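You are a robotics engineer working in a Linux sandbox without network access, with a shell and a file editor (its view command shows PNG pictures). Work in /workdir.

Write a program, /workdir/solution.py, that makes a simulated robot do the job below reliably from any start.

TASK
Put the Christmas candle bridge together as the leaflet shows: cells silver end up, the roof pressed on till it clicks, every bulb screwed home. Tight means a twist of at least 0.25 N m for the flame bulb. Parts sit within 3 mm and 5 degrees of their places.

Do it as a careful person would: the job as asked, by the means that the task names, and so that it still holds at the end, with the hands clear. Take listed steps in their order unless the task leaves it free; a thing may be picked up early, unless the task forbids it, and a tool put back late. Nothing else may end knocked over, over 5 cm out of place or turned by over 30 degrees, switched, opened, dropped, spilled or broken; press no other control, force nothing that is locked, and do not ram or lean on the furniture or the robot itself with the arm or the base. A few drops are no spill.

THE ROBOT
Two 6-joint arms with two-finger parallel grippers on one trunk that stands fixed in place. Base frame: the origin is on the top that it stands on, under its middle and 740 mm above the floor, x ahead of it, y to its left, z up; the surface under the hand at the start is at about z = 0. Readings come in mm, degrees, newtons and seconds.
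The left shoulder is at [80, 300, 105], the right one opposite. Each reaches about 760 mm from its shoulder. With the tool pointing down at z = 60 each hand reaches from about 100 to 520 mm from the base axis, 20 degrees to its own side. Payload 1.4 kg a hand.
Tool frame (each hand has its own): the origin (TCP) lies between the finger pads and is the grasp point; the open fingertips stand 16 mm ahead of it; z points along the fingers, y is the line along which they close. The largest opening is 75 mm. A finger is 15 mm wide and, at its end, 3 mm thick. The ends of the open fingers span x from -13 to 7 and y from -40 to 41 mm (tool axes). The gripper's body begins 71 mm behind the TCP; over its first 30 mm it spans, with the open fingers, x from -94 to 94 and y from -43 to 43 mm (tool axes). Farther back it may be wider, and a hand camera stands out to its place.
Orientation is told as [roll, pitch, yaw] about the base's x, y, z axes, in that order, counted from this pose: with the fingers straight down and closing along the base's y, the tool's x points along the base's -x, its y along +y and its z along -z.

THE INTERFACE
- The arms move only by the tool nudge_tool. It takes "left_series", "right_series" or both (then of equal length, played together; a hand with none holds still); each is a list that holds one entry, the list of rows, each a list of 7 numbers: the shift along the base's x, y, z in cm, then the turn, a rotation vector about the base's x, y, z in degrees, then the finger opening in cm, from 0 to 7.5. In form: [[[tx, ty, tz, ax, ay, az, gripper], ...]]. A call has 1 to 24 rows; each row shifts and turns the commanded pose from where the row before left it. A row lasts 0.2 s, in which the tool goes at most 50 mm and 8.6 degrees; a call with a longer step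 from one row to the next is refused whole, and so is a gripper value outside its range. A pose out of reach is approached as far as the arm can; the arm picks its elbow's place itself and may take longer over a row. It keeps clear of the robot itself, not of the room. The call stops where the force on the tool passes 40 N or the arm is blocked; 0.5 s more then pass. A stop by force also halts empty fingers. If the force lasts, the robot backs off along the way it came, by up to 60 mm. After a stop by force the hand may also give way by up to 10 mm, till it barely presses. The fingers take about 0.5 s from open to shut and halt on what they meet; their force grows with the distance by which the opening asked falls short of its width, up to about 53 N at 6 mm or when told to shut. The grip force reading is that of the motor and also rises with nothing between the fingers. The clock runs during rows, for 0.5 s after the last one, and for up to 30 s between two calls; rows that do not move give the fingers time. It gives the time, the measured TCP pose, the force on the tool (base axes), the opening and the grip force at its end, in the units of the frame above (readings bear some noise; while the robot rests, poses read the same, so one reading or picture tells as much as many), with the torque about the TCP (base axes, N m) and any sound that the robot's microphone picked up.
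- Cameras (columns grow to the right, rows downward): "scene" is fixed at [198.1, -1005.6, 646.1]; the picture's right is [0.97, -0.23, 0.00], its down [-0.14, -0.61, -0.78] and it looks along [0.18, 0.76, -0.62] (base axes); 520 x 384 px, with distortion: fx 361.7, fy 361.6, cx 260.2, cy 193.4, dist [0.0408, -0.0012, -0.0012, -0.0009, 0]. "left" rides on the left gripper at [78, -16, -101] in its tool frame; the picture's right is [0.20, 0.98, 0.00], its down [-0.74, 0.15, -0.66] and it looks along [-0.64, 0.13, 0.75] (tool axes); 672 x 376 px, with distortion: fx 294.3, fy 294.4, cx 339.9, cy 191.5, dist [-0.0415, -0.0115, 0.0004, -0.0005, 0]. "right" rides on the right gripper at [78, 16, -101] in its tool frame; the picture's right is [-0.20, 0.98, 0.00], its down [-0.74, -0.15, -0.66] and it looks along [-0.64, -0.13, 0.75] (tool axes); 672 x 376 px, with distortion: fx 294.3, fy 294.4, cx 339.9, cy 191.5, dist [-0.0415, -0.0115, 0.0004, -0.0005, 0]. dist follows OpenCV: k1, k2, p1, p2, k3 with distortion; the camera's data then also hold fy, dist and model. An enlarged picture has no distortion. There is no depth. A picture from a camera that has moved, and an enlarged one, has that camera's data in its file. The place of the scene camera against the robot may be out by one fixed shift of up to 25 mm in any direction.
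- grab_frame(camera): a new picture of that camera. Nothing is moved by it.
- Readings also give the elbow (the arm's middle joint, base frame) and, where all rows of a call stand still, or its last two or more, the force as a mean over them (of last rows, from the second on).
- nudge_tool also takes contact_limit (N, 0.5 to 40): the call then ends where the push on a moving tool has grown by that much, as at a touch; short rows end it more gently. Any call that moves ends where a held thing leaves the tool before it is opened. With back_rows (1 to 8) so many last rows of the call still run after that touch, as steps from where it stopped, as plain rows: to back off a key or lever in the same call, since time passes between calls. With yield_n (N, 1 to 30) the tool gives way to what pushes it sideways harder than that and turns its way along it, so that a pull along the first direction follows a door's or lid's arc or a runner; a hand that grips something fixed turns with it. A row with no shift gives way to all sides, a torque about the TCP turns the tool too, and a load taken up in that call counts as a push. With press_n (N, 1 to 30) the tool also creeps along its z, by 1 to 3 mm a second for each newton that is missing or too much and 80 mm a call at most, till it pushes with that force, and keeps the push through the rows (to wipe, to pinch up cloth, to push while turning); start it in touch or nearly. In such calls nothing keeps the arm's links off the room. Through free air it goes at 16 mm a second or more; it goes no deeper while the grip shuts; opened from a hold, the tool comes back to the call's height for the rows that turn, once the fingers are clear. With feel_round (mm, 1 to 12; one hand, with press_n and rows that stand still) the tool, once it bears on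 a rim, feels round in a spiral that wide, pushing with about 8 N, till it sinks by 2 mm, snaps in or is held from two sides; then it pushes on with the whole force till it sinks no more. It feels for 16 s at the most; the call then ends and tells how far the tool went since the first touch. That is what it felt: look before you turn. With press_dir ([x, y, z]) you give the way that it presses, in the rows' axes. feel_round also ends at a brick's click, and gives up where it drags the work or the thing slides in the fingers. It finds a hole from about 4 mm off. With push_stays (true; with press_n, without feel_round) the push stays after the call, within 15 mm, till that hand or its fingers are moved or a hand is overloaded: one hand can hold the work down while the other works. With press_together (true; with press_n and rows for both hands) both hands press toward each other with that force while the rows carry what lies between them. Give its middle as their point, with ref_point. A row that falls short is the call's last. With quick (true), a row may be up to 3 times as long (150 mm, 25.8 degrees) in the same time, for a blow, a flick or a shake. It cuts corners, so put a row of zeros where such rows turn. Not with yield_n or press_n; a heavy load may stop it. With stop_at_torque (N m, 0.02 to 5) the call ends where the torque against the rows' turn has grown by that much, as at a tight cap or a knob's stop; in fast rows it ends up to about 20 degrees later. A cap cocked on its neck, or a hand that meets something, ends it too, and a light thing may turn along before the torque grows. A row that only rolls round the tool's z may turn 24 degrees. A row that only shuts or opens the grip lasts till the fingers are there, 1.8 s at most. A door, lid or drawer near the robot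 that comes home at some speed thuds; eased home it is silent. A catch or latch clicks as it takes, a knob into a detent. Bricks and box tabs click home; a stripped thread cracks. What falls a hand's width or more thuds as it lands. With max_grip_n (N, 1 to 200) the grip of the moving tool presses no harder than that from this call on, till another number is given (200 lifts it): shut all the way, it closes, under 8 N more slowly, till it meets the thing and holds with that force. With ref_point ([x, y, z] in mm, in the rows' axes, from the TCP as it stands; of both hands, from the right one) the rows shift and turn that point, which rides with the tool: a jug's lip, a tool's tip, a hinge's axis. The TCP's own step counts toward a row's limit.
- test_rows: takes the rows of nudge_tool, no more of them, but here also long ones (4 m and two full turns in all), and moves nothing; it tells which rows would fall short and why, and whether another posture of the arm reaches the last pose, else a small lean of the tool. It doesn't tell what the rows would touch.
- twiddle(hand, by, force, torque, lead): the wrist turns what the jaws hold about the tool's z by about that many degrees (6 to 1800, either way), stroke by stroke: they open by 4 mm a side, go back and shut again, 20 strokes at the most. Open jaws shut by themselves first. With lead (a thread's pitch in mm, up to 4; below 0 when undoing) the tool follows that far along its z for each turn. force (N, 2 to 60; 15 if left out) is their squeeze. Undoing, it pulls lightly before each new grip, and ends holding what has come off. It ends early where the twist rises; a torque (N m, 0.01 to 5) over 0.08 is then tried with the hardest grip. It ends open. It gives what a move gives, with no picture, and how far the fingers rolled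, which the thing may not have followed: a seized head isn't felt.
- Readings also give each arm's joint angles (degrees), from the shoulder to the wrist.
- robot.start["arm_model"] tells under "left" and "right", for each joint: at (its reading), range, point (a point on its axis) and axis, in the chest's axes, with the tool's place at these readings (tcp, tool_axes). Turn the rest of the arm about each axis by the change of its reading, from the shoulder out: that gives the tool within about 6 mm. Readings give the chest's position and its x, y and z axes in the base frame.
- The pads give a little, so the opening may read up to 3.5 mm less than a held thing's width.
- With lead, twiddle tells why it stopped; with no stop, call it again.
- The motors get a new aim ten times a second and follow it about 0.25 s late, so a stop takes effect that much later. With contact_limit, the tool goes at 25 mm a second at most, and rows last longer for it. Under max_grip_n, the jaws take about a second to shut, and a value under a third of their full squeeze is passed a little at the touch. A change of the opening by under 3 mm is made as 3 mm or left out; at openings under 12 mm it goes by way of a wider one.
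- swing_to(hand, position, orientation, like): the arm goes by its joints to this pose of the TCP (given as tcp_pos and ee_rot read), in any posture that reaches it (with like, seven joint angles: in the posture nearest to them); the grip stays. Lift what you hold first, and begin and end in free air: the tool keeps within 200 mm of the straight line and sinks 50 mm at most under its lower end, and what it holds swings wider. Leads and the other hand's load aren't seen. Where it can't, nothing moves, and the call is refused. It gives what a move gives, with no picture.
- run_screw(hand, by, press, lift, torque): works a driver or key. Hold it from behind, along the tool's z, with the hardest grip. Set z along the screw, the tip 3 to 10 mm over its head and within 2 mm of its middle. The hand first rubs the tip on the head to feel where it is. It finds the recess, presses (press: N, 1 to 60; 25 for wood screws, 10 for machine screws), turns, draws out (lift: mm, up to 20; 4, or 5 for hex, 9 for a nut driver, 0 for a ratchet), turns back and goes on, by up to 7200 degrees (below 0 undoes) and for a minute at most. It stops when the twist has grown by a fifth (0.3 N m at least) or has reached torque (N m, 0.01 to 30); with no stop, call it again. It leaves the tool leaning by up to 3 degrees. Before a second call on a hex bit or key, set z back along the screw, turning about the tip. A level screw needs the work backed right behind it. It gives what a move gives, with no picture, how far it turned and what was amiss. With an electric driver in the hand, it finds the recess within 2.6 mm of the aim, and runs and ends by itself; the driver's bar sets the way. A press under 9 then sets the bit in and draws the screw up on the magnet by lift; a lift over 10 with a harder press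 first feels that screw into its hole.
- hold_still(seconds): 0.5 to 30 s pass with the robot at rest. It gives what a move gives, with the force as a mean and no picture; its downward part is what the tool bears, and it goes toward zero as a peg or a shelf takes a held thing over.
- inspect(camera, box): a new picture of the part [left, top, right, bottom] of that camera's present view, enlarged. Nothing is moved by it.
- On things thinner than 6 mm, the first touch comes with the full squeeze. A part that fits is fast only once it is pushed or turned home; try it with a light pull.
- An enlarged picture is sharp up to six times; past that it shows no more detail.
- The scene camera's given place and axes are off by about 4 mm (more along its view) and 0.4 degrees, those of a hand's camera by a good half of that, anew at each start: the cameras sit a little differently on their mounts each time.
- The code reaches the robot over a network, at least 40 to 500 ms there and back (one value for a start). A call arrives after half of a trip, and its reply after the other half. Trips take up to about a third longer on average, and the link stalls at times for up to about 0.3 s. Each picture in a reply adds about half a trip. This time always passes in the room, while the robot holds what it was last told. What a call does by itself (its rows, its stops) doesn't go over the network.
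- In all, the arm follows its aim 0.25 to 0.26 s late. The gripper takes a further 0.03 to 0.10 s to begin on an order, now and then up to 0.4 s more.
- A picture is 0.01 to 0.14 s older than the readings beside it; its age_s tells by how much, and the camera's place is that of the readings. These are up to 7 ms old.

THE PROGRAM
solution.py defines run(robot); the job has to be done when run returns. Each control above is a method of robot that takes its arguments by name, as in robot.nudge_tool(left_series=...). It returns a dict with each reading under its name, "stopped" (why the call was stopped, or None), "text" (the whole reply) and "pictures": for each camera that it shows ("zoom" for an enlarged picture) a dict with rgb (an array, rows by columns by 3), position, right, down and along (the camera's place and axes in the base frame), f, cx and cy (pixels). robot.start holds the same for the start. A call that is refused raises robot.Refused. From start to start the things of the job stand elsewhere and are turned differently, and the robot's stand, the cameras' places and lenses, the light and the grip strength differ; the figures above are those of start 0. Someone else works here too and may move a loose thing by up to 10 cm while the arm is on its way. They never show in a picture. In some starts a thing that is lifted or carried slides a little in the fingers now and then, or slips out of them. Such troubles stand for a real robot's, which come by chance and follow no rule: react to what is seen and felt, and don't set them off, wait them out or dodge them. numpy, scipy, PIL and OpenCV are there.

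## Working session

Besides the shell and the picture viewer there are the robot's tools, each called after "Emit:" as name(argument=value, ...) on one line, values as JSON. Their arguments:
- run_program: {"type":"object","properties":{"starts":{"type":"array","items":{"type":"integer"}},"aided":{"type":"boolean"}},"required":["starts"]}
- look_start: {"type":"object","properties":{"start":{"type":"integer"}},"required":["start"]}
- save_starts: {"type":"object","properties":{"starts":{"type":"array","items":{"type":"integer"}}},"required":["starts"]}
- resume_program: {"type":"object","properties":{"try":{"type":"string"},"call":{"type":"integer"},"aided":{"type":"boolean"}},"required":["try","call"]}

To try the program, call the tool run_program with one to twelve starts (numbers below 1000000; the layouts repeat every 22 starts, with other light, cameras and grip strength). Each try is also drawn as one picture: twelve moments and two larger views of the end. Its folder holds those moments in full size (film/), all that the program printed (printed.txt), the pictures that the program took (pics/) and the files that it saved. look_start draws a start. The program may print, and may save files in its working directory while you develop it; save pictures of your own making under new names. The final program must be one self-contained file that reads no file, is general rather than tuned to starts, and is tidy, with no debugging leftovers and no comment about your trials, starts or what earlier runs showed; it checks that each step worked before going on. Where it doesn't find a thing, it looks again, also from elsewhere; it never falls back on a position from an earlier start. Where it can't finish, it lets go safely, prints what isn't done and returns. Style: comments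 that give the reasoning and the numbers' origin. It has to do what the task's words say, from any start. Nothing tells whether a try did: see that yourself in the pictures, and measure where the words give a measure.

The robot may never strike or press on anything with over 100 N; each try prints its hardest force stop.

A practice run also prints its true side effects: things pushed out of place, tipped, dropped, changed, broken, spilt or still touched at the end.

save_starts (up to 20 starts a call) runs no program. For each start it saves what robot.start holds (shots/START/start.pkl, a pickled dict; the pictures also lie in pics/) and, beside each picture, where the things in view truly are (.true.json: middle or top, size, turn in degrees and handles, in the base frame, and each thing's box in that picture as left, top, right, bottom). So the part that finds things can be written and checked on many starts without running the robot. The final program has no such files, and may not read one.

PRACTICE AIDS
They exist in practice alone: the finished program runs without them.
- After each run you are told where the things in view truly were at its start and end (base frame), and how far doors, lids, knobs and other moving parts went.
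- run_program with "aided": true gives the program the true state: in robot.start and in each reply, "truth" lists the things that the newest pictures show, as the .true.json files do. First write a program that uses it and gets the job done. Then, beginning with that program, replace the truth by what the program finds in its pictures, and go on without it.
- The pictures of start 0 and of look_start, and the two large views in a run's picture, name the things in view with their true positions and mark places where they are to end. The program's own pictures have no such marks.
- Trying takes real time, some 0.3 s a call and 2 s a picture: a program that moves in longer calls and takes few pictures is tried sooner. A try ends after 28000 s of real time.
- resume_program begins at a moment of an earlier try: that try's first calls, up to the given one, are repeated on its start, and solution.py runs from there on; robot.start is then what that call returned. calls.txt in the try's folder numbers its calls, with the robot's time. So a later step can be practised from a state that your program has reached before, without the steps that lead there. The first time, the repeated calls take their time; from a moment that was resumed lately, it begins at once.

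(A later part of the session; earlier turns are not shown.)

```bash
cd /workdir && sed -n 178,215p src/b_track.py; cat src/d_belief.py src/e_room.py
```

```text
    def blank(self):
        return np.zeros((self.h, self.w), np.uint8)

    def grown(self, mask, by):
        """The mask made wider by so many pixels of a whole picture, or narrower if that is below zero."""
        kernel = cv2.getStructuringElement(cv2.MORPH_ELLIPSE, (2 * round(abs(by) * self.f / HAND_FOCUS) + 1,) * 2)
        return (cv2.dilate if by > 0 else cv2.erode)(mask.astype(np.uint8), kernel)

    def shades(self):
        """Which pixels have the colour of each kind of thing, after the table's blue was balanced to TABLE_BLUE."""
        r, g, b = np.moveaxis(cv2.GaussianBlur(self.rgb, (0, 0), 0.7) + 4, -1, 0)
        red = np.maximum(g, b) < 0.62 * r
        green = (r + b < 1.76 * g) & (r < 0.8 * g) & (b < 1.08 * g)
        gold = (b < 0.56 * g) & ~red & (r > 0.85 * g)
        wood = (b < 0.82 * g) & ~gold & ~red & (r > g)
        return dict(red=red, green=green, gold=gold, wood=wood, warm=gold | wood | (red & (b < 0.6 * g)),
                    cell=green | ((b > 0.72 * r) & (b < 1.2 * r) & (g > 72)),
                    table=(b > 1.25 * r) & ~green & (g > 60), white=(b > 0.87 * r) & (b < 1.17 * r) & (g > 72),
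                    dark=(b > r) & (b < 1.32 * r) & (g < 105))


# ---------------------------------------------------------------- fitting a model's edges to pictures

def edge_points(pic, pieces, T, others, spacing):
    """Points (thing's axes), outward normals (picture) and colours of the edges that the camera can see."""
    to_thing = inv(T) @ pic.T
    eye = to_thing[:3, 3]
    found, polygons = [], {}
    for k, s in enumerate(pieces):
        if isinstance(s, Rim) and s.facing * unit(eye - s.centre)[2] < 0.25:
            continue
        C = pic.outline(s.corners, T) if s.colour else None
        if C is None or len(C) < 3:
            continue
        uv = pic.pixels(C)
        if isinstance(s, Solid):


# ---------------------------------------------------------------- what is known, and how well

class Arm(Chain):
    """An arm together with the errors of its readings, which are some millimetres and degrees.

    The errors are a pose of the foot, a pose of the camera on the wrist, and five terms for each joint: an offset,
    an eccentric encoder (sine, cosine), sag under the links' weight, and a rest that only holds nearby."""
    WEIGHTS = np.array([12.0, 10.0, 4.5, 3.5, 7.0])  # newtons; rough values do, since the sag per N m is learned
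    NEARBY, NEARBY_RANGE = 0.08 * DEG, 10 * DEG
    DOUBT = np.r_[[12, 12, 8], np.radians(np.r_[[1.5] * 3, [1, 1, 1, 3, 3, 3], [0.25] * 12, [0, .1, .1, .5, .5, .5]]),
                  [NEARBY] * 6, [4, 4, 4], np.radians([1.5] * 3)]

    def __init__(self, start, hand):
        super().__init__(start, hand)
        self.hand = hand
        self.base, self.slack = pose(self.foot), np.zeros((5, 6))
        self.camera = inv(read_pose(start, hand)) @ Picture(start["pictures"][hand]).given
        self.tcp = inv(self.camera)  # the point between the pads, as the camera sees it
        self.q = self.inverse(read_pose(start, hand))

    def terms(self, q):
        T, points, axes = self.frames(q)
        middles = np.concatenate([(points[..., 1:5, :] + points[..., 2:6, :]) / 2,
                                  points[..., 5:, :] + 70 * T[..., None, :3, 2]], -2)
        carried = np.triu(np.ones((6, 5)), -1) * self.WEIGHTS / 1000
        moments = carried @ middles - carried.sum(1)[:, None] * points
        torque = moments[..., 0] * axes[..., 1] - moments[..., 1] * axes[..., 0]
        return np.stack([np.ones_like(q), np.sin(q), np.cos(q), torque, np.ones_like(q)], -2)

    def links(self, q):
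        """For joint readings q: the camera's true pose, and the joints' true points and axes."""
        T, points, axes = self.frames(q + (self.terms(q) * self.slack).sum(-2))
        B = self.base @ pose(-self.foot)
        return B @ T @ self.camera, apply(B, points), axes @ B[:3, :3].T

    def eye(self, q=None):
        return self.links(self.q if q is None else q)[0]

    def tool(self, q=None):
        return self.eye(q) @ self.tcp

    def solve(self, T):
        """The joint readings at which the tool truly stands at T; NaN where it cannot."""
        true = self.inverse(pose(self.foot) @ inv(self.base) @ T @ inv(self.camera @ self.tcp), strict=True)
        q = true - self.slack[0]
        for _ in range(2):
            q = true - (self.terms(q) * self.slack).sum(-2)
        return q

    def leeway(self, q):
        """How far the nearest joint is from its limit; the elbow counts as stretched 12 degrees before it is."""
        low = np.maximum(self.limits[:, 0], np.radians([-180, -180, 26, -180, -180, -180]))
        return np.nan_to_num(np.minimum(q - low, self.limits[:, 1] - q).min(-1), nan=-9.0)

    def effect(self, X):
        """How each error term moves a thing at X that rides with the camera."""
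        eye, points, axes = self.links(self.q)

        def about(directions, origins):
            return np.vstack([cross(directions, X - origins).T, directions.T])

        joints = about(axes, points)
        return np.hstack([np.eye(6)[:, :3], about(np.eye(3), self.base[:3, 3]), *(joints * t for t in self.terms(self.q)),
                          np.vstack([eye[:3, :3], np.zeros((3, 3))]), about(eye[:3, :3].T, eye[:3, 3])])

    def amend(self, step):
        self.base = moved(self.base, step[:6])
        self.slack = self.slack + step[6:36].reshape(5, 6)
        self.camera = self.camera @ pose(step[36:39], rot(step[39:]))


class Thing:
    """Something on the table. `holder` is the arm that carries it, and `grip` its pose in that tool's axes."""

    def __init__(self, kind, T):
        self.kind, self.T = kind, T
        self.holder = self.grip = self.grip_doubt = self.hold = self.place = None
        self.sightings = self.misses = self.failures = 0

    def amend(self, step):
        self.T = moved(self.T, step)


class Belief:
    """A Kalman filter over the arms' errors and the things' poses: every look at a thing also calibrates the arm."""

    def __init__(self):
        self.members, self.P = [], np.zeros((0, 0))

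    def add(self, member, cov):
        n = len(self.P)
        self.P = np.pad(self.P, (0, len(cov)))
        self.P[n:, n:] = cov
        member.slot = np.arange(n, len(self.P))
        self.members.append(member)

    def remove(self, member):
        if member in self.members:
            self.members.remove(member)
            self.P = np.delete(np.delete(self.P, member.slot, 0), member.slot, 1)
            for other in self.members:
                other.slot = other.slot - len(member.slot) * (other.slot[0] > member.slot[0])

    def doubt(self, member):
        return self.P[np.ix_(member.slot, member.slot)]

    def loosen(self, member, cov):
        self.P[np.ix_(member.slot, member.slot)] += cov

    def arrive(self, arm, q):
        """The arm now reads q: what only held near its last posture fades."""
        if norm(q - arm.q) > 1e-6:
            keep = 0.97 * np.exp(-np.abs(q - arm.q) / arm.NEARBY_RANGE)
            nearby = arm.slot[30:36]
            self.P[nearby] *= keep[:, None]
            self.P[:, nearby] *= keep
            self.P[nearby, nearby] += (1 - keep ** 2) * arm.NEARBY ** 2
            arm.slack[4] *= keep
            arm.q = q

    def seen_from(self, arm, thing):
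        """How the thing's pose against the arm's camera hangs on the unknowns, and that pose's covariance."""
        H = np.zeros((6, len(self.P)))
        H[:, thing.slot] = np.eye(6)
        if arm:
            H[:, arm.slot] = -arm.effect(thing.T[:3, 3])
        return H, H @ self.P @ H.T

    def absorb(self, H, S, step, info):
        """Take in a fit that began with the covariance S, moved by `step` and brought the information `info`."""
        gain = np.linalg.solve(S, H @ self.P).T
        self.P -= gain @ (S - np.linalg.inv(np.linalg.inv(S) + info)) @ gain.T
        self.P = (self.P + self.P.T) / 2
        change = gain @ step
        for member in self.members:
            member.amend(change[member.slot])

    def pin(self, arm, thing, T, cov):
        """The thing is at T, within that covariance: in the room, or against the arm's hand if one is given."""
        H, S = self.seen_from(arm, thing)
        self.absorb(H, S, S @ np.linalg.solve(S + cov, gap(thing.T, T)), np.linalg.inv(cov))


# ---------------------------------------------------------------- keeping clear

def balls_between(a, b, radius, count):
    return np.c_[np.linspace(a, b, count), np.full(count, radius)]


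def hand_balls(sign, opening):
    """The gripper as balls (x, y, z, radius) in the tool's axes; small and close at the tips, where room is tight."""
    balls = []
    for z, count in ((14.5, 3), (8, 3), (1, 4), (-6, 5), (-13, 5), (-22, 5), (-33, 4), (-45, 4), (-58, 4)):
        r = np.interp(-z, -FINGER[:, 0], FINGER[:, 4]) / 2
        far = max(-7 - 0.8 * (16 - z), -30) - 1.3 * max(-13 - z, 0)
        for y in (opening / 2 + r, -opening / 2 - r):
            balls.append(balls_between((7 - r, y, z), (far + r, y, z), r, count))
    for x in (-78, -52, -26, -2):
        balls.append(balls_between((x, -30, -85), (x, 30, -85), 15, 4))
    balls.append(balls_between((-44, 0, -112), (-44, 0, -166), 38, 3))
    balls.append(balls_between((5, 6 * sign, -115), (66, 14 * sign, -112), 10, 4))
    balls.append([(84, 16 * sign, -108, 18)])
    return np.vstack(balls)


def arm_balls(points, axes):
    """Upper arm, forearm and wrist as balls; the forearm leaves the elbow 60 mm to one side."""
    _, shoulder, elbow, wrist, centre, _ = np.moveaxis(points, -2, 0)
    along, across = unit(wrist - elbow), cross(unit(wrist - elbow), axes[..., 2, :])
    bend = elbow + 14.3 * along + 58.3 * across
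    spans = ((shoulder, elbow, (0.5, 0.67, 0.83, 1)), (bend, wrist, (0, 0.17, 0.33, 0.5, 0.67, 0.83, 1)), (wrist, centre, (0.5,)),
             (centre, centre + 45 * cross(unit(centre - wrist), axes[..., 3, :]), (1,)))
    X = np.stack([a + s * (b - a) for a, b, shares in spans for s in shares], -2)
    return X, np.array([44.0, 44, 44, 52, 48] + [40] * 8)


class Room:
    """What one arm has to keep clear of: the table's top, and prisms with rounded edges (T, half sizes, radius).

    Its hand also stays above the height `floor`."""

    def __init__(self, arm, prisms, floor=0.0):
        self.arm, self.prisms, self.floor = arm, [], floor
        for T, half, radius in prisms:
            extent = np.abs(T[:3, :3]) @ (half + (radius, radius, 0))
            self.prisms.append((inv(T), half, radius, T[:3, 3] - extent, T[:3, 3] + extent))

    def distances(self, X, radii, far=30.0):
        """For each set of balls in the stack X, how far it is from each prism, counted up to `far`."""
        sets, radii = len(X), np.tile(radii, len(X))
        X = X.reshape(-1, 3)
        found = np.full((sets, len(self.prisms)), far)
        low, high = X.T - radii - far, X.T + radii + far
        all_low, all_high = low.min(1), high.max(1)
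        for k, (M, half, radius, lo, hi) in enumerate(self.prisms):
            if (all_low > hi).any() or (all_high < lo).any():
                continue
            near = np.flatnonzero((low[2] < hi[2]) & (low[0] < hi[0]) & (high[0] > lo[0]) & (low[1] < hi[1]) & (high[1] > lo[1]))
            out = np.abs(apply(M, X[near])) - half
            side, end = np.hypot(np.maximum(out[:, 0], 0), np.maximum(out[:, 1], 0)) - radius, out[:, 2]
            d = np.full(len(X), far)
            d[near] = np.hypot(np.maximum(side, 0), np.maximum(end, 0)) + np.minimum(np.maximum(side, end), 0) - radii[near]
            found[:, k] = d.reshape(sets, -1).min(1)
        return found

    def clearances(self, Q, balls):
        """For each posture, how far the arm and the balls on its tool are from each prism, from itself, and last from the floor.

        What is far from the fingertips is less exactly known and modelled, so it is counted up to 5 mm larger."""
        eye, points, axes = self.arm.links(Q)
        X = apply(eye @ self.arm.tcp, balls[:, :3])
        radii = balls[:, 3] + np.clip((-balls[:, 2] - 20) / 15, 0, 5)
        links, thick = arm_balls(points, axes)
        own = np.linalg.norm(X[:, ::4, None] - links[:, None, :4], axis=-1) - radii[::4, None] - thick[:4]
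        return np.c_[self.distances(np.concatenate([X, links], 1), np.r_[radii, thick]), own.min((1, 2)),
                     (links[..., 2] - thick).min(1), (X[..., 2] - radii).min(1) - self.floor]

    def clearance(self, Q, balls):
        return self.clearances(Q, balls).min(1) if len(Q) else np.zeros(0)


LEVERS = np.array([450.0, 450, 350, 260, 210, 130])  # about how far the hand's outermost part goes for a radian


def length(dq):
    return np.linalg.norm(dq * LEVERS, axis=-1)


def find_route(room, start, goal, balls, rng, margin=14.0):
    """Corners of a free way in joint space, or None. Two trees grow toward each other, then corners are cut."""
    ends = np.array([start, goal])
    tight = room.clearances(ends, balls) - 1  # what is close at either end may be left or neared along a slope

    def free_share(a, b):
        count = int(length(b - a) / 9) + 2
        Q = np.linspace(a, b, count)
        need = np.minimum((tight + 0.12 * length(Q[:, None] - ends)[..., None]).min(1), margin)
        hit = np.flatnonzero((room.clearances(Q, balls) < need).any(1))
        return 1.0 if len(hit) == 0 else max(hit[0] - 2, 0) / count

    def grow(tree, toward, most):
        k = int(np.argmin(length(np.array([q for q, _ in tree]) - toward)))
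        a = tree[k][0]
        b = a + (toward - a) * min(1.0, most / max(length(toward - a), 1e-6))
        share = free_share(a, b)
        if share > 0:
            tree.append((a + share * (b - a), k))
        return share

    def branch(tree):
        k, way = len(tree) - 1, []
        while k is not None:
            way.append(tree[k][0])
            k = tree[k][1]
        return way

    if free_share(start, goal) == 1:
        return [start, goal]
    trees, limits = ([(start, None)], [(goal, None)]), room.arm.limits + np.radians([4, -4])
    for turn in range(700):
        mine, other = trees[turn % 2], trees[1 - turn % 2]
        # Samples lie between the ends, with the arm drawn back and up, and spread wider as the search goes on.
        sample = start + rng.random(6) * (goal - start) - rng.random() * np.radians([0, 30, 10, 0, 0, 0])
        sample = np.clip(sample + rng.normal(size=6) * (0.15 + turn / 400), *limits.T)
        if grow(mine, sample, 250) > 0 and grow(other, mine[-1][0], 9e3) == 1:
            break
    else:
        return None
    way = branch(trees[0])[::-1] + branch(trees[1])[1:]
    for _ in range(25):
        i, j = np.sort(rng.choice(len(way) - 1, 2))
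        a, b = (way[k] + rng.random() * (way[k + 1] - way[k]) for k in (i, j))
        if i < j and free_share(a, b) == 1:
            way = way[:i + 1] + [a, b] + way[j + 1:]
    corners, i = [start], 0
    while i < len(way) - 1:
        i = next(j for j in range(len(way) - 1, i, -1) if j == i + 1 or free_share(way[i], way[j]) == 1)
        corners.append(way[i])
    return corners
```

```bash
cd /workdir && cat src/f_move.py src/g_scene.py
```

```text
# ---------------------------------------------------------------- moving an arm

class Trouble(Exception):
    """A step did not work; the job looks at where things are now and goes on from there."""


class Hand(Arm):
    """An arm that moves. Its angles q are those of the links: the motors' readings with the gears' play taken out."""
    # Both measured by stepping each joint to and fro: a motor stays this far behind its aim, and a link behind its motor.
    STICK = np.radians([0.04, 0.2, 0.17, 0.39, 0.35, 0.35])
    PLAY = np.radians([0.13, 0.13, 0.13, 0.09, 0.09, 0.1])

    def __init__(self, robot, hand, belief):
        super().__init__(robot.start, hand)
        self.robot, self.belief, self.reply = robot, belief, robot.start
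        belief.add(self, np.diag(self.DOUBT ** 2))
        self.aim, self.motors, self.flank = read_pose(robot.start, hand), self.q, np.zeros(6)
        self.opening, self.load, self.parking, self.adrift = 75.0, None, None, False
        self.first_picture = Picture(robot.start["pictures"][hand])
        self.mount = pose((78.2, 16.2 * self.sign, -100.6), self.camera[:3, :3])  # as the pictures' data have it
        self.bias = (self.aim @ self.mount - self.first_picture.given)[:3, 3]

    def reading(self, name):
        return np.array(self.reply[f"{self.hand}_{name}"], float)

    def lens(self, pic=None, opening=None):
        """A picture told where it was taken from and where the fingers are in it; or a stand-in, to see what one would show."""
        pic = pic or self.first_picture
        pic.T = self.eye()
        own = fingers(self.reading("finger_gap") if opening is None else opening) + CARRIAGE
        pic.covered = pic.grown(pic.paint(pic.blank(), own, self.tool()), 2)
        return pic

    def play(self, q, flank):
        """A link lags the way its motor last went, unless its weight holds it against one flank."""
        return self.PLAY * np.clip(self.terms(q)[3] / 0.15 - flank, -1, 1)

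    def send(self, aims, still=2, **options):
        """Play one row for each aim, then rows at rest. Returns why the arm stopped, or None."""
        steps = [gap(A, B) for A, B in zip([self.aim] + aims, aims)] + [np.zeros(6)] * still
        rows = [[*(s[:3] / 10), *np.degrees(s[3:]), float(self.opening) / 10] for s in steps]
        for i in range(0, len(rows), 24):
            self.reply = self.robot.nudge_tool(**{self.hand + "_series": [rows[i:i + 24]]}, **options)
            stop = self.note(aims[i:i + 24])
            if stop:
                return stop
        return None

    def note(self, aims):
        """Take in the reply to a move. After a stop, or a row that fell short, the next rows count from where the tool is."""
        now = read_pose(self.reply, self.hand)
        motors = self.inverse(now)
        stop = self.reply["stopped"] or ("out of reach" if "out of reach" in self.reply["text"] else None)
        if stop:
            aims, self.aim = [], now
        way = [motors]
        if aims:
            self.aim = aims[-1]
            way = self.inverse(np.array(aims))
            way = way + (motors - way[-1]) * np.linspace(0, 1, len(way) + 1)[1:, None]
        for q in way:
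            self.flank = np.clip(self.flank + (q - self.motors) / self.PLAY, -1, 1)
            self.motors = q
        self.belief.arrive(self, motors + self.play(motors, self.flank))
        return stop

    def note_picture(self, pic):
        """Now and then an arm creeps on by a millimetre or two after its move; a picture tells the readings of its own moment."""
        self.motors = self.inverse(shifted(pic.given, self.bias) @ inv(self.mount))
        self.belief.arrive(self, self.motors + self.play(self.motors, self.flank))

    def aims_for(self, Q):
        """The poses to command so that the links pass through Q: each joint is led by what friction and play take."""
        lead = np.clip((self.inverse(self.aim) - self.motors) / self.STICK, -1, 1)
        flank, last, aims = self.flank, self.q, []
        for q in Q:
            lead = np.clip(lead + (q - last) / (0.15 * DEG), -1, 1)
            flank = np.clip(flank + (q - last) / (0.15 * DEG), -1, 1)
            aims.append(self.forward(q - self.play(q, flank) + lead * self.STICK))
            last = q
        return aims

    def follow(self, Q, speed=45.0, still=2, **options):
        """Go along the postures Q at `speed` mm a row at most, easing in and out of the corners. This ends within about 2 mm."""
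        way = np.vstack([self.q, Q])
        way = way[np.r_[True, length(np.diff(way, axis=0)) > 1e-6]]
        if len(way) < 2:
            return None
        at = np.r_[0, np.cumsum(length(np.diff(way, axis=0)))]
        heads = unit(np.diff(way, axis=0) * LEVERS)
        corners = at[np.r_[True, (heads[1:] * heads[:-1]).sum(1) < 0.94, True]]
        fine = np.linspace(0, at[-1], int(at[-1] / 4) + 3)
        T = self.forward(np.array([np.interp(fine, at, x) for x in way.T]).T)
        shift = np.linalg.norm(np.diff(T[:, :3, 3], axis=0), axis=1)
        turn = np.linalg.norm(np.diff(T[:, :3, :3], axis=0), axis=(1, 2)) / math.sqrt(2)
        eased = np.sqrt(15 ** 2 + 50 * np.abs(fine[1:, None] - corners).min(1))
        # A row may be 50 mm and 8.6 degrees; the rest is left for the lead against friction.
        rows = np.r_[0, np.cumsum(np.max([shift / min(speed, 42), turn / (6.5 * DEG), np.diff(fine) / eased], 0))]
        marks = np.interp(np.linspace(0, rows[-1], math.ceil(rows[-1]) + 1)[1:], rows, fine)
        aims = self.aims_for(np.array([np.interp(marks, at, x) for x in way.T]).T)
        stop = self.send(in_short_steps(self.aim, aims), still, **options)
        if still and not stop:
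            # The robot does not tell where a press left its aim; where a free move ends shows it.
            astray = self.forward(self.q)[:3, 3] - T[-1, :3, 3]
            self.aim, self.adrift = shifted(self.aim, astray * (1.0 if self.adrift else 0.25)), False
        return stop

    def line(self, start, goal, step=6.0):
        """The postures along a straight way of the tool, without its beginning."""
        move = gap(start, goal)
        count = math.ceil(max(norm(move[:3]) / step, norm(move[3:]) / (3 * DEG), 1))
        return self.solve(np.array([moved(start, move * s) for s in np.arange(1, count + 1) / count]))

    def turn_joints(self, dq):
        """Add a small turn of the joints to the aim as it is. Calls that may yield run more smoothly, and scatter half as much."""
        T = self.forward(np.linspace(self.motors, self.motors + dq, int(length(dq) / 5) + 2))
        stop = self.send([moved(self.aim, gap(T[0], row)) for row in T[1:]], yield_n=30)
        if stop:
            raise Trouble(f"the {self.hand} hand was stopped: {stop}")

    def shift(self, X, d):
        """Shift the point X, which rides with the tool, by d. The wrist rests: it sticks for 3 mm whenever it turns back."""
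        _, points, axes = self.links(self.q)
        self.turn_joints(np.r_[np.linalg.solve(cross(axes[:3], X - points[:3]).T, d), 0, 0, 0])

    def settle(self, goal, within):
        """Shift until the point between the pads is where the goal puts it."""
        for _ in range(4):
            now = self.tool()[:3, 3]
            if norm(goal[:3, 3] - now) < within:
                break
            self.shift(now, goal[:3, 3] - now)

    def swing(self, T, height):
        """The shoulder's turn that lifts the pose T by this height, and where that leaves it.

        The work is about level with the shoulder, so this is nearly straight up, and no other joint's sticking bends the way."""
        _, points, axes = self.links(self.q)
        turn = height / cross(axes[1], T[:3, 3] - points[1])[2]
        return turn * np.eye(6)[1], turned(T, axes[1] * turn, points[1])

    def downward(self):
        """Straight down, as the readings have it."""
        return (self.forward(self.q)[:3, :3] @ self.tool()[:3, :3].T @ -EZ).tolist()

    def press(self, force, rows=4):
        """Creep down, by about a third of a millimetre for each row and newton, until the tool pushes with this force."""
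        way, before = np.array(self.downward()), read_pose(self.reply, self.hand)
        self.reply = self.robot.nudge_tool(**{self.hand + "_series": [[[0] * 6 + [self.opening / 10]] * rows]},
                                           press_n=force, press_dir=way.tolist())
        went = gap(before, read_pose(self.reply, self.hand))[:3] @ way
        self.note([shifted(self.aim, way * (went + force / 4 * (not self.adrift)))])
        self.adrift = True
        return went

    def set_opening(self, opening, force=200, rows=3):
        self.opening = opening
        self.send([], rows, max_grip_n=force)

    def balls(self, opening=None):
        """The hand and its load as balls in the tool's axes."""
        balls = hand_balls(self.sign, self.reading("finger_gap") if opening is None else opening)
        return balls if self.load is None else np.vstack([balls, self.load.kind.balls_at(self.load.grip)])

    def prisms(self, q):
        """This arm in the posture q, as an obstacle to the other."""
        eye, points, axes = self.links(q)
        links = [(pose(c), np.array([0, 0, 44.0]), 44.0) for c in arm_balls(points, axes)[0]]
        return links + [(eye @ self.tcp @ T, half, r) for T, half, r in (slab((-94, -62, -200), (100, 62, -50)),
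                                                                       slab((-60, -50, -50), (30, 50, 30)))]


def in_short_steps(start, aims):
    """The same aims, with more put between wherever a step would be too long for one row."""
    short = []
    for aim in aims:
        step = gap(start, aim)
        count = int(max(norm(step[:3]) / 49, norm(step[3:]) / (8.4 * DEG))) + 1
        short += [moved(start, step * k / count) for k in range(1, count)] + [aim]
        start = aim
    return short


# ---------------------------------------------------------------- keeping track of what is where

class Scene:
    """The things on the table, kept up to date from the hands' pictures."""
    CELL_SIZE = 6.0  # of the floor map

    def __init__(self, robot):
        self.robot, self.belief = robot, Belief()
        self.hands = [Hand(robot, name, self.belief) for name in HANDS]
        self.gains = {name: balance(data) for name, data in robot.start["pictures"].items()}
        self.things, self.bridge, self.leaflet, self.site = [], None, None, None

    def loose(self, kind):
        """The things of this kind that wait on the table and were seen often enough to be sure of, best seen first."""
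        return sorted((t for t in self.things if t.kind is kind and t.sightings >= 3 and t.place is None and not t.holder),
                      key=lambda t: -t.sightings)

    def placed(self):
        return [t for t in self.things if t.place is not None]

    def where(self, thing):
        if thing.holder:
            return thing.holder.tool() @ thing.grip
        return thing.T if thing.place is None else self.bridge.T @ thing.place

    def forget(self, thing):
        if thing in self.things:
            self.things.remove(thing)
        self.belief.remove(thing)

    def picture(self, hand, data, opening=None):
        pic = Picture(data, self.gains[hand.hand])
        hand.note_picture(pic)
        return hand.lens(pic, opening)

    def others(self, pic, thing):
        """What may hide part of the thing."""
        eye, found = pic.T[:3, 3], []
        ray = apply(self.where(thing), thing.kind.centre) - eye
        there = [(t.kind, self.where(t)) for t in self.things + [self.leaflet] * bool(self.leaflet) if t is not thing]
        for kind, T in there + [(LINK, pose(X)) for hand in self.hands for X in arm_balls(*hand.links(hand.q)[1:])[0]]:
            to = apply(T, kind.centre) - eye
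            if norm(to - ray * np.clip(to @ ray / (ray @ ray), 0, 1)) < kind.radius + thing.kind.radius:
                found.append((kind.pieces, T))
        return found

    def fit(self, pic, thing, S, begin=None):
        """Fit the thing's edges, searching as far as the covariance S lets its corners stray."""
        T, kind = self.where(thing), thing.kind
        scale = pic.scale(T[:3, 3])
        stray = math.sqrt(np.trace(S[:3, :3]) / 2 + np.trace(S[3:, 3:]) * kind.radius ** 2 / 3) * min(scale, 5.0)
        reach = np.clip(2 + 2 * stray, 3, 16) if begin is None else np.clip(0.13 * kind.radius * min(scale, 5.0), 4, 16)
        reaches = np.geomspace(reach, 2, 2 + int(reach / 4.5)).round().astype(int)
        return fit_edges([(pic, self.others(pic, thing))], kind.pieces, T, S, reaches, begin)

    def colours(self, pic, thing, T):
        """Of the pixels where its body should show at T: the shares in its own colour and in the table's, and their number."""
        mask = cv2.erode(pic.paint(pic.blank(), thing.kind.body, T), np.ones((3, 3), np.uint8))
        v, u = np.nonzero(mask & (pic.covered == 0))
        step = 1 + len(u) // 150
        v, u = v[::step], u[::step]
        rays, depth = pic.rays(np.c_[u, v]), np.full((2, len(u)), np.inf)
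        for pieces, S in [(thing.kind.pieces, T), *self.others(pic, thing)]:
            for s in pieces:
                if isinstance(s, Solid):
                    row = int(S is not T or s not in thing.kind.body)
                    depth[row] = np.minimum(depth[row], s.entry(apply(inv(S), pic.T[:3, 3]), rays @ S[:3, :3]))
        v, u = v[depth[0] < depth[1]], u[depth[0] < depth[1]]
        if len(u) == 0:
            return 0.0, 0.0, 0
        return pic.shades[thing.kind.shade][v, u].mean(), pic.shades["table"][v, u].mean(), len(u) * step

    def track(self, hand, pic, thing, begin=None):
        """Look for a thing where it should be. True if it is there, False if it is not, None if the picture cannot tell."""
        H, S = self.belief.seen_from(hand, thing)
        fit = self.fit(pic, thing, S, begin)
        own, table, count = self.colours(pic, thing, fit.T)
        step = gap(thing.T, fit.T)
        if fit.hits >= 10 and fit.share > 0.55 and own > 0.35 and step @ np.linalg.solve(S, step) < 40:
            self.belief.absorb(H, S, step, fit.info)
            pic.T = hand.eye()
            thing.sightings, thing.misses = thing.sightings + 1, 0
            self.snap(thing)
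            return True
        own, table, count = self.colours(pic, thing, thing.T)
        return False if count > 40 and (table > 0.5 or own < 0.2) else None

    def snap(self, thing):
        """Once a thing's height and tilt are plain, and they are those of a rest, it is taken to rest exactly so."""
        doubt = self.belief.doubt(thing)
        if not 0.3 ** 2 < doubt[2, 2] < 1.6 ** 2 or thing.sightings < 3:
            return
        for rest, _ in thing.kind.rests:
            up = thing.T[:3, :3] @ rest[2, :3]
            centre = apply(thing.T, thing.kind.centre)
            T = turned(thing.T, rotvec(turn_between(up, EZ)), centre)
            drop = T[2, 3] - rest[2, 3]
            if angle(up, EZ) < 5 * DEG and abs(drop) < 2.6:
                self.belief.pin(None, thing, shifted(T, -drop * EZ), spread((300, 300, 0.25), (0.3, 0.3, 60)))

    def add(self, kind, T):
        thing = Thing(kind, T)
        self.belief.add(thing, first_doubt(kind, T))
        self.things.append(thing)
        return thing

    def on_the_table(self, pic, X):
        """Whether a thing could stand at X and be seen there."""
        eye, p, M = pic.T[:3, 3], apply(inv(self.site), X), inv(self.leaflet.T)
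        return ((TABLE[0] < p[:2]).all() and (p[:2] < TABLE[1]).all() and norm(X - eye) < 750 and norm(X[:2]) > 60
                and not any((np.abs(X - hand.base[:3, 3])[:2] < (42, 108)).all() for hand in self.hands)
                and not LEAFLET.pieces[0].hides(apply(M, eye), apply(M, X[None]))[0])

    def explained(self, pic, missed=(), colours=None):
        """The pixels on known things, or on their pieces of these colours."""
        mask = pic.blank()
        for thing in self.things:
            if thing not in missed:
                pic.paint(mask, [s for s in thing.kind.pieces if not colours or s.colour in colours], self.where(thing))
        return pic.grown(mask, 2) > 0

    def discover(self, hand, pic, missed):
        """Find things in the holders' seats, and in the patches of colour that no known thing explains."""
        for thing in [t for t in self.things if t.kind.seats and t not in missed]:
            for kind, at in thing.kind.seats:
                T = thing.T @ pose(at)
                if (not any(norm(self.where(t)[:3, 3] - T[:3, 3]) < 15 for t in self.things if t.kind is kind and t not in missed)
                        and self.colours(pic, Thing(kind, T), T)[0] > 0.3):
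                    self.admit(hand, pic, [(kind, T)], missed)
        paper = pic.paint(pic.blank(), LEAFLET.pieces, self.leaflet.T) > 0
        for shade, kinds, alike in (("wood", HOLDERS, ("wood", "yellow")), ("dark", [ROOF], None), ("green", [CELL], ("green",)),
                                    ("white", [SLEEVE], ("white", "silver", "slate", None)),
                                    ("gold", [DISH, BULB], ("yellow",)), ("warm", [DISH, BULB], ("wood", "yellow"))):
            patches = pic.shades[shade] & ~self.explained(pic, missed, alike) & (pic.covered == 0)
            votes = np.where(patches, 1, np.where(self.explained(pic, missed) | (pic.covered > 0), -0.2, -1)).astype(np.float32)
            _, _, stats, centres = cv2.connectedComponentsWithStats(patches.astype(np.uint8) if shade == "green" else pic.grown(pic.grown(patches & ~paper, -1), 1))
            for (_, _, w, h, area), uv in zip(stats[1:], centres[1:]):
                X = pic.on_level(uv, 15)
                fitting = [k for k in kinds if 0.2 < area / pic.scale(X) ** 2 / k.face < (6 if k in PARTS else 2.2)]
                if fitting and self.on_the_table(pic, X):
                    matches = [(score, k, T) for k in fitting for T, score in match_outline(pic, k, votes, uv, max(w, h) / 2)]
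                    self.admit(hand, pic, [m[1:] for m in sorted(matches, key=lambda m: -m[0])[:3] if m[0] > 0.45], missed)

    def admit(self, hand, pic, matches, missed):
        """Take the match whose edges bear it out best for a new thing; it replaces one that was not found there."""
        things, best, best_score = self.things, None, 0
        self.things = [t for t in things if t not in missed]
        for kind, T in matches:
            if pic.shows(pic.project(apply(T, kind.inside))).mean() > 0.85:
                trial = Thing(kind, T)
                fit = self.fit(pic, trial, first_doubt(kind, T), T)
                own, _, count = self.colours(pic, trial, fit.T)
                pure = own > (0.45 if kind is CELL else 0.62)  # a cell is so slim that its surroundings bleed into it
                score = fit.hits - 0.6 * fit.total
                if fit.hits >= 12 and fit.share > 0.68 and score > best_score and pure and count > 8 and abs(fit.T[2, 3] - T[2, 3]) < 22:
                    best, best_score = (kind, T, fit.T), score
        self.things = things
        if best:
            kind, T, fitted = best
            for old in [t for t in missed if t in things and t.kind.shade == kind.shade]:
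                if norm(apply(old.T, old.kind.centre) - apply(fitted, kind.centre)) < 0.8 * max(kind.radius, old.kind.radius):
                    self.forget(old)
            thing = self.add(kind, T)
            if not self.track(hand, pic, thing, fitted):
                self.forget(thing)

    def track_bridge(self, hand, pic):
        if pic.shows(pic.project(apply(self.bridge.T, STEPS))).sum() < 2 and pic.shades["red"].mean() < 0.04:
            return None
        seen = self.track(hand, pic, self.bridge)
        if not seen and not pic.enlarged:
            T, score = find_bridge(pic)
            if score > 0.5:
                seen = self.track(hand, pic, self.bridge, T)
        return seen

    def study(self, hand, pic):
        """Take in a picture. Returns the things that it shows."""
        seen = [self.bridge] if self.track_bridge(hand, pic) else []
        if self.leaflet is None:
            return seen
        missed = []
        for thing in sorted(self.things, key=lambda t: -t.sightings):
            centre = apply(thing.T, thing.kind.centre)
            if thing is self.bridge or thing.holder or thing.place is not None or norm(centre - pic.T[:3, 3]) > 750:
                continue
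            if not pic.shows(pic.project(apply(thing.T, thing.kind.inside))).any():
                continue
            found = self.track(hand, pic, thing)
            (seen if found else missed).append(thing)
            thing.misses += found is False
        if not pic.enlarged:
            before = set(self.things)
            self.discover(hand, pic, missed)
            seen += [t for t in self.things if t not in before]
        for thing in missed:
            if thing.misses > (thing.sightings > 2):
                self.forget(thing)
        # Where two entries have run together, the smaller or less seen one was the other thing, or a part of it.
        for thing in seen:
            X = apply(thing.T, thing.kind.inside)
            for other in self.things:
                seated = thing.T[2, 2] > 0.9 and any(kind is thing.kind for kind, _ in other.kind.seats)
                size = round(other.kind.radius / thing.kind.radius - 1)
                if other is not thing and not seated and (size, other.sightings) >= (0, thing.sightings * (size == 0)):
                    Y = apply(inv(self.where(other)), X)
                    if norm(Y[0]) < 2 * other.kind.radius + 60 and (other.kind.pieces[0].distance(Y) < 0).mean() > 0.33:
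                        self.forget(thing)
                        break
        return [t for t in seen if t in self.things]

    def find_leaflet(self, pics):
        """Lay the pictures on the table's plane; the leaflet's front edge is where the table gives way to paper."""
        xs, ys = (np.arange(lo, hi, self.CELL_SIZE) for lo, hi in TABLE.T)
        X = apply(self.site, np.stack(np.meshgrid(xs, ys, [0.0], indexing="ij"), -1)[:, :, 0])
        table, paper = np.zeros((2, len(xs), len(ys)))
        for pic in pics:
            uv = pic.project(X)
            ok = pic.shows(uv) & (np.linalg.norm(X - pic.T[:3, 3], axis=-1) < 750)
            u, v = np.round(uv[ok]).astype(int).T
            table[ok] += pic.shades["table"][v, u]
            paper[ok] += pic.shades["white"][v, u]
        votes = np.clip(paper, 0, 1) - np.clip(table, 0, 2)
        best, best_score = None, -9e9
        x, y = np.meshgrid(np.arange(-12, 13) * self.CELL_SIZE, np.arange(-44, 45) * self.CELL_SIZE, indexing="ij")
        for yaw in np.arange(-14, 15, 2) * DEG:
            ahead, aside = x * math.cos(yaw) + y * math.sin(yaw), np.abs(y * math.cos(yaw) - x * math.sin(yaw))
            stencil = 1.5 * ((0 < ahead) & (ahead < 30) & (aside < 212)) - 0.5 * ((np.abs(ahead) < 30) & (aside < 250))
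            _, score, _, (j, i) = cv2.minMaxLoc(cv2.filter2D(votes, -1, stencil, borderType=cv2.BORDER_CONSTANT))
            if score > best_score:
                best, best_score = self.site @ on_table(xs[i], ys[j], yaw), score
        self.leaflet = Thing(LEAFLET, best)


def first_doubt(kind, T):
    """How far a match may be off. Parts may stand on something or lean against it; round ones need no roll."""
    if kind not in PARTS:
        return spread((60, 60, 0.05), (0.02, 0.02, 10))
    tilt = 3 if T[2, 2] > 0.9 else 14
    return spread((40, 40, 7 if kind is SLEEVE else 4), 0) + spread(0, (tilt, tilt, 10 if kind is ROOF else 0.01), T[:3, :3])


def find_bridge(pic):
    """The bridge's pose from one picture alone, and its score."""
    red = pic.shades["red"]
    # Bare table speaks against the bridge; anything else may be an arm in front of it.
    votes = np.where(red, 1, np.where(pic.shades["table"], -1, -0.3)).astype(np.float32) * (pic.covered == 0)
    _, _, stats, centres = cv2.connectedComponentsWithStats(pic.grown(red, 1))
    found = [(None, 0.0)]
    for k in 1 + np.argsort(-stats[1:, cv2.CC_STAT_AREA])[:2]:
        X = pic.on_level(centres[k], 30)
        if norm(X[:2]) < 900 and stats[k, cv2.CC_STAT_AREA] > 0.12 * BRIDGE.face * pic.scale(X) ** 2:
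            found += match_outline(pic, BRIDGE, votes, centres[k], 60 * pic.scale(X))
    return max(found, key=lambda f: f[1])
```

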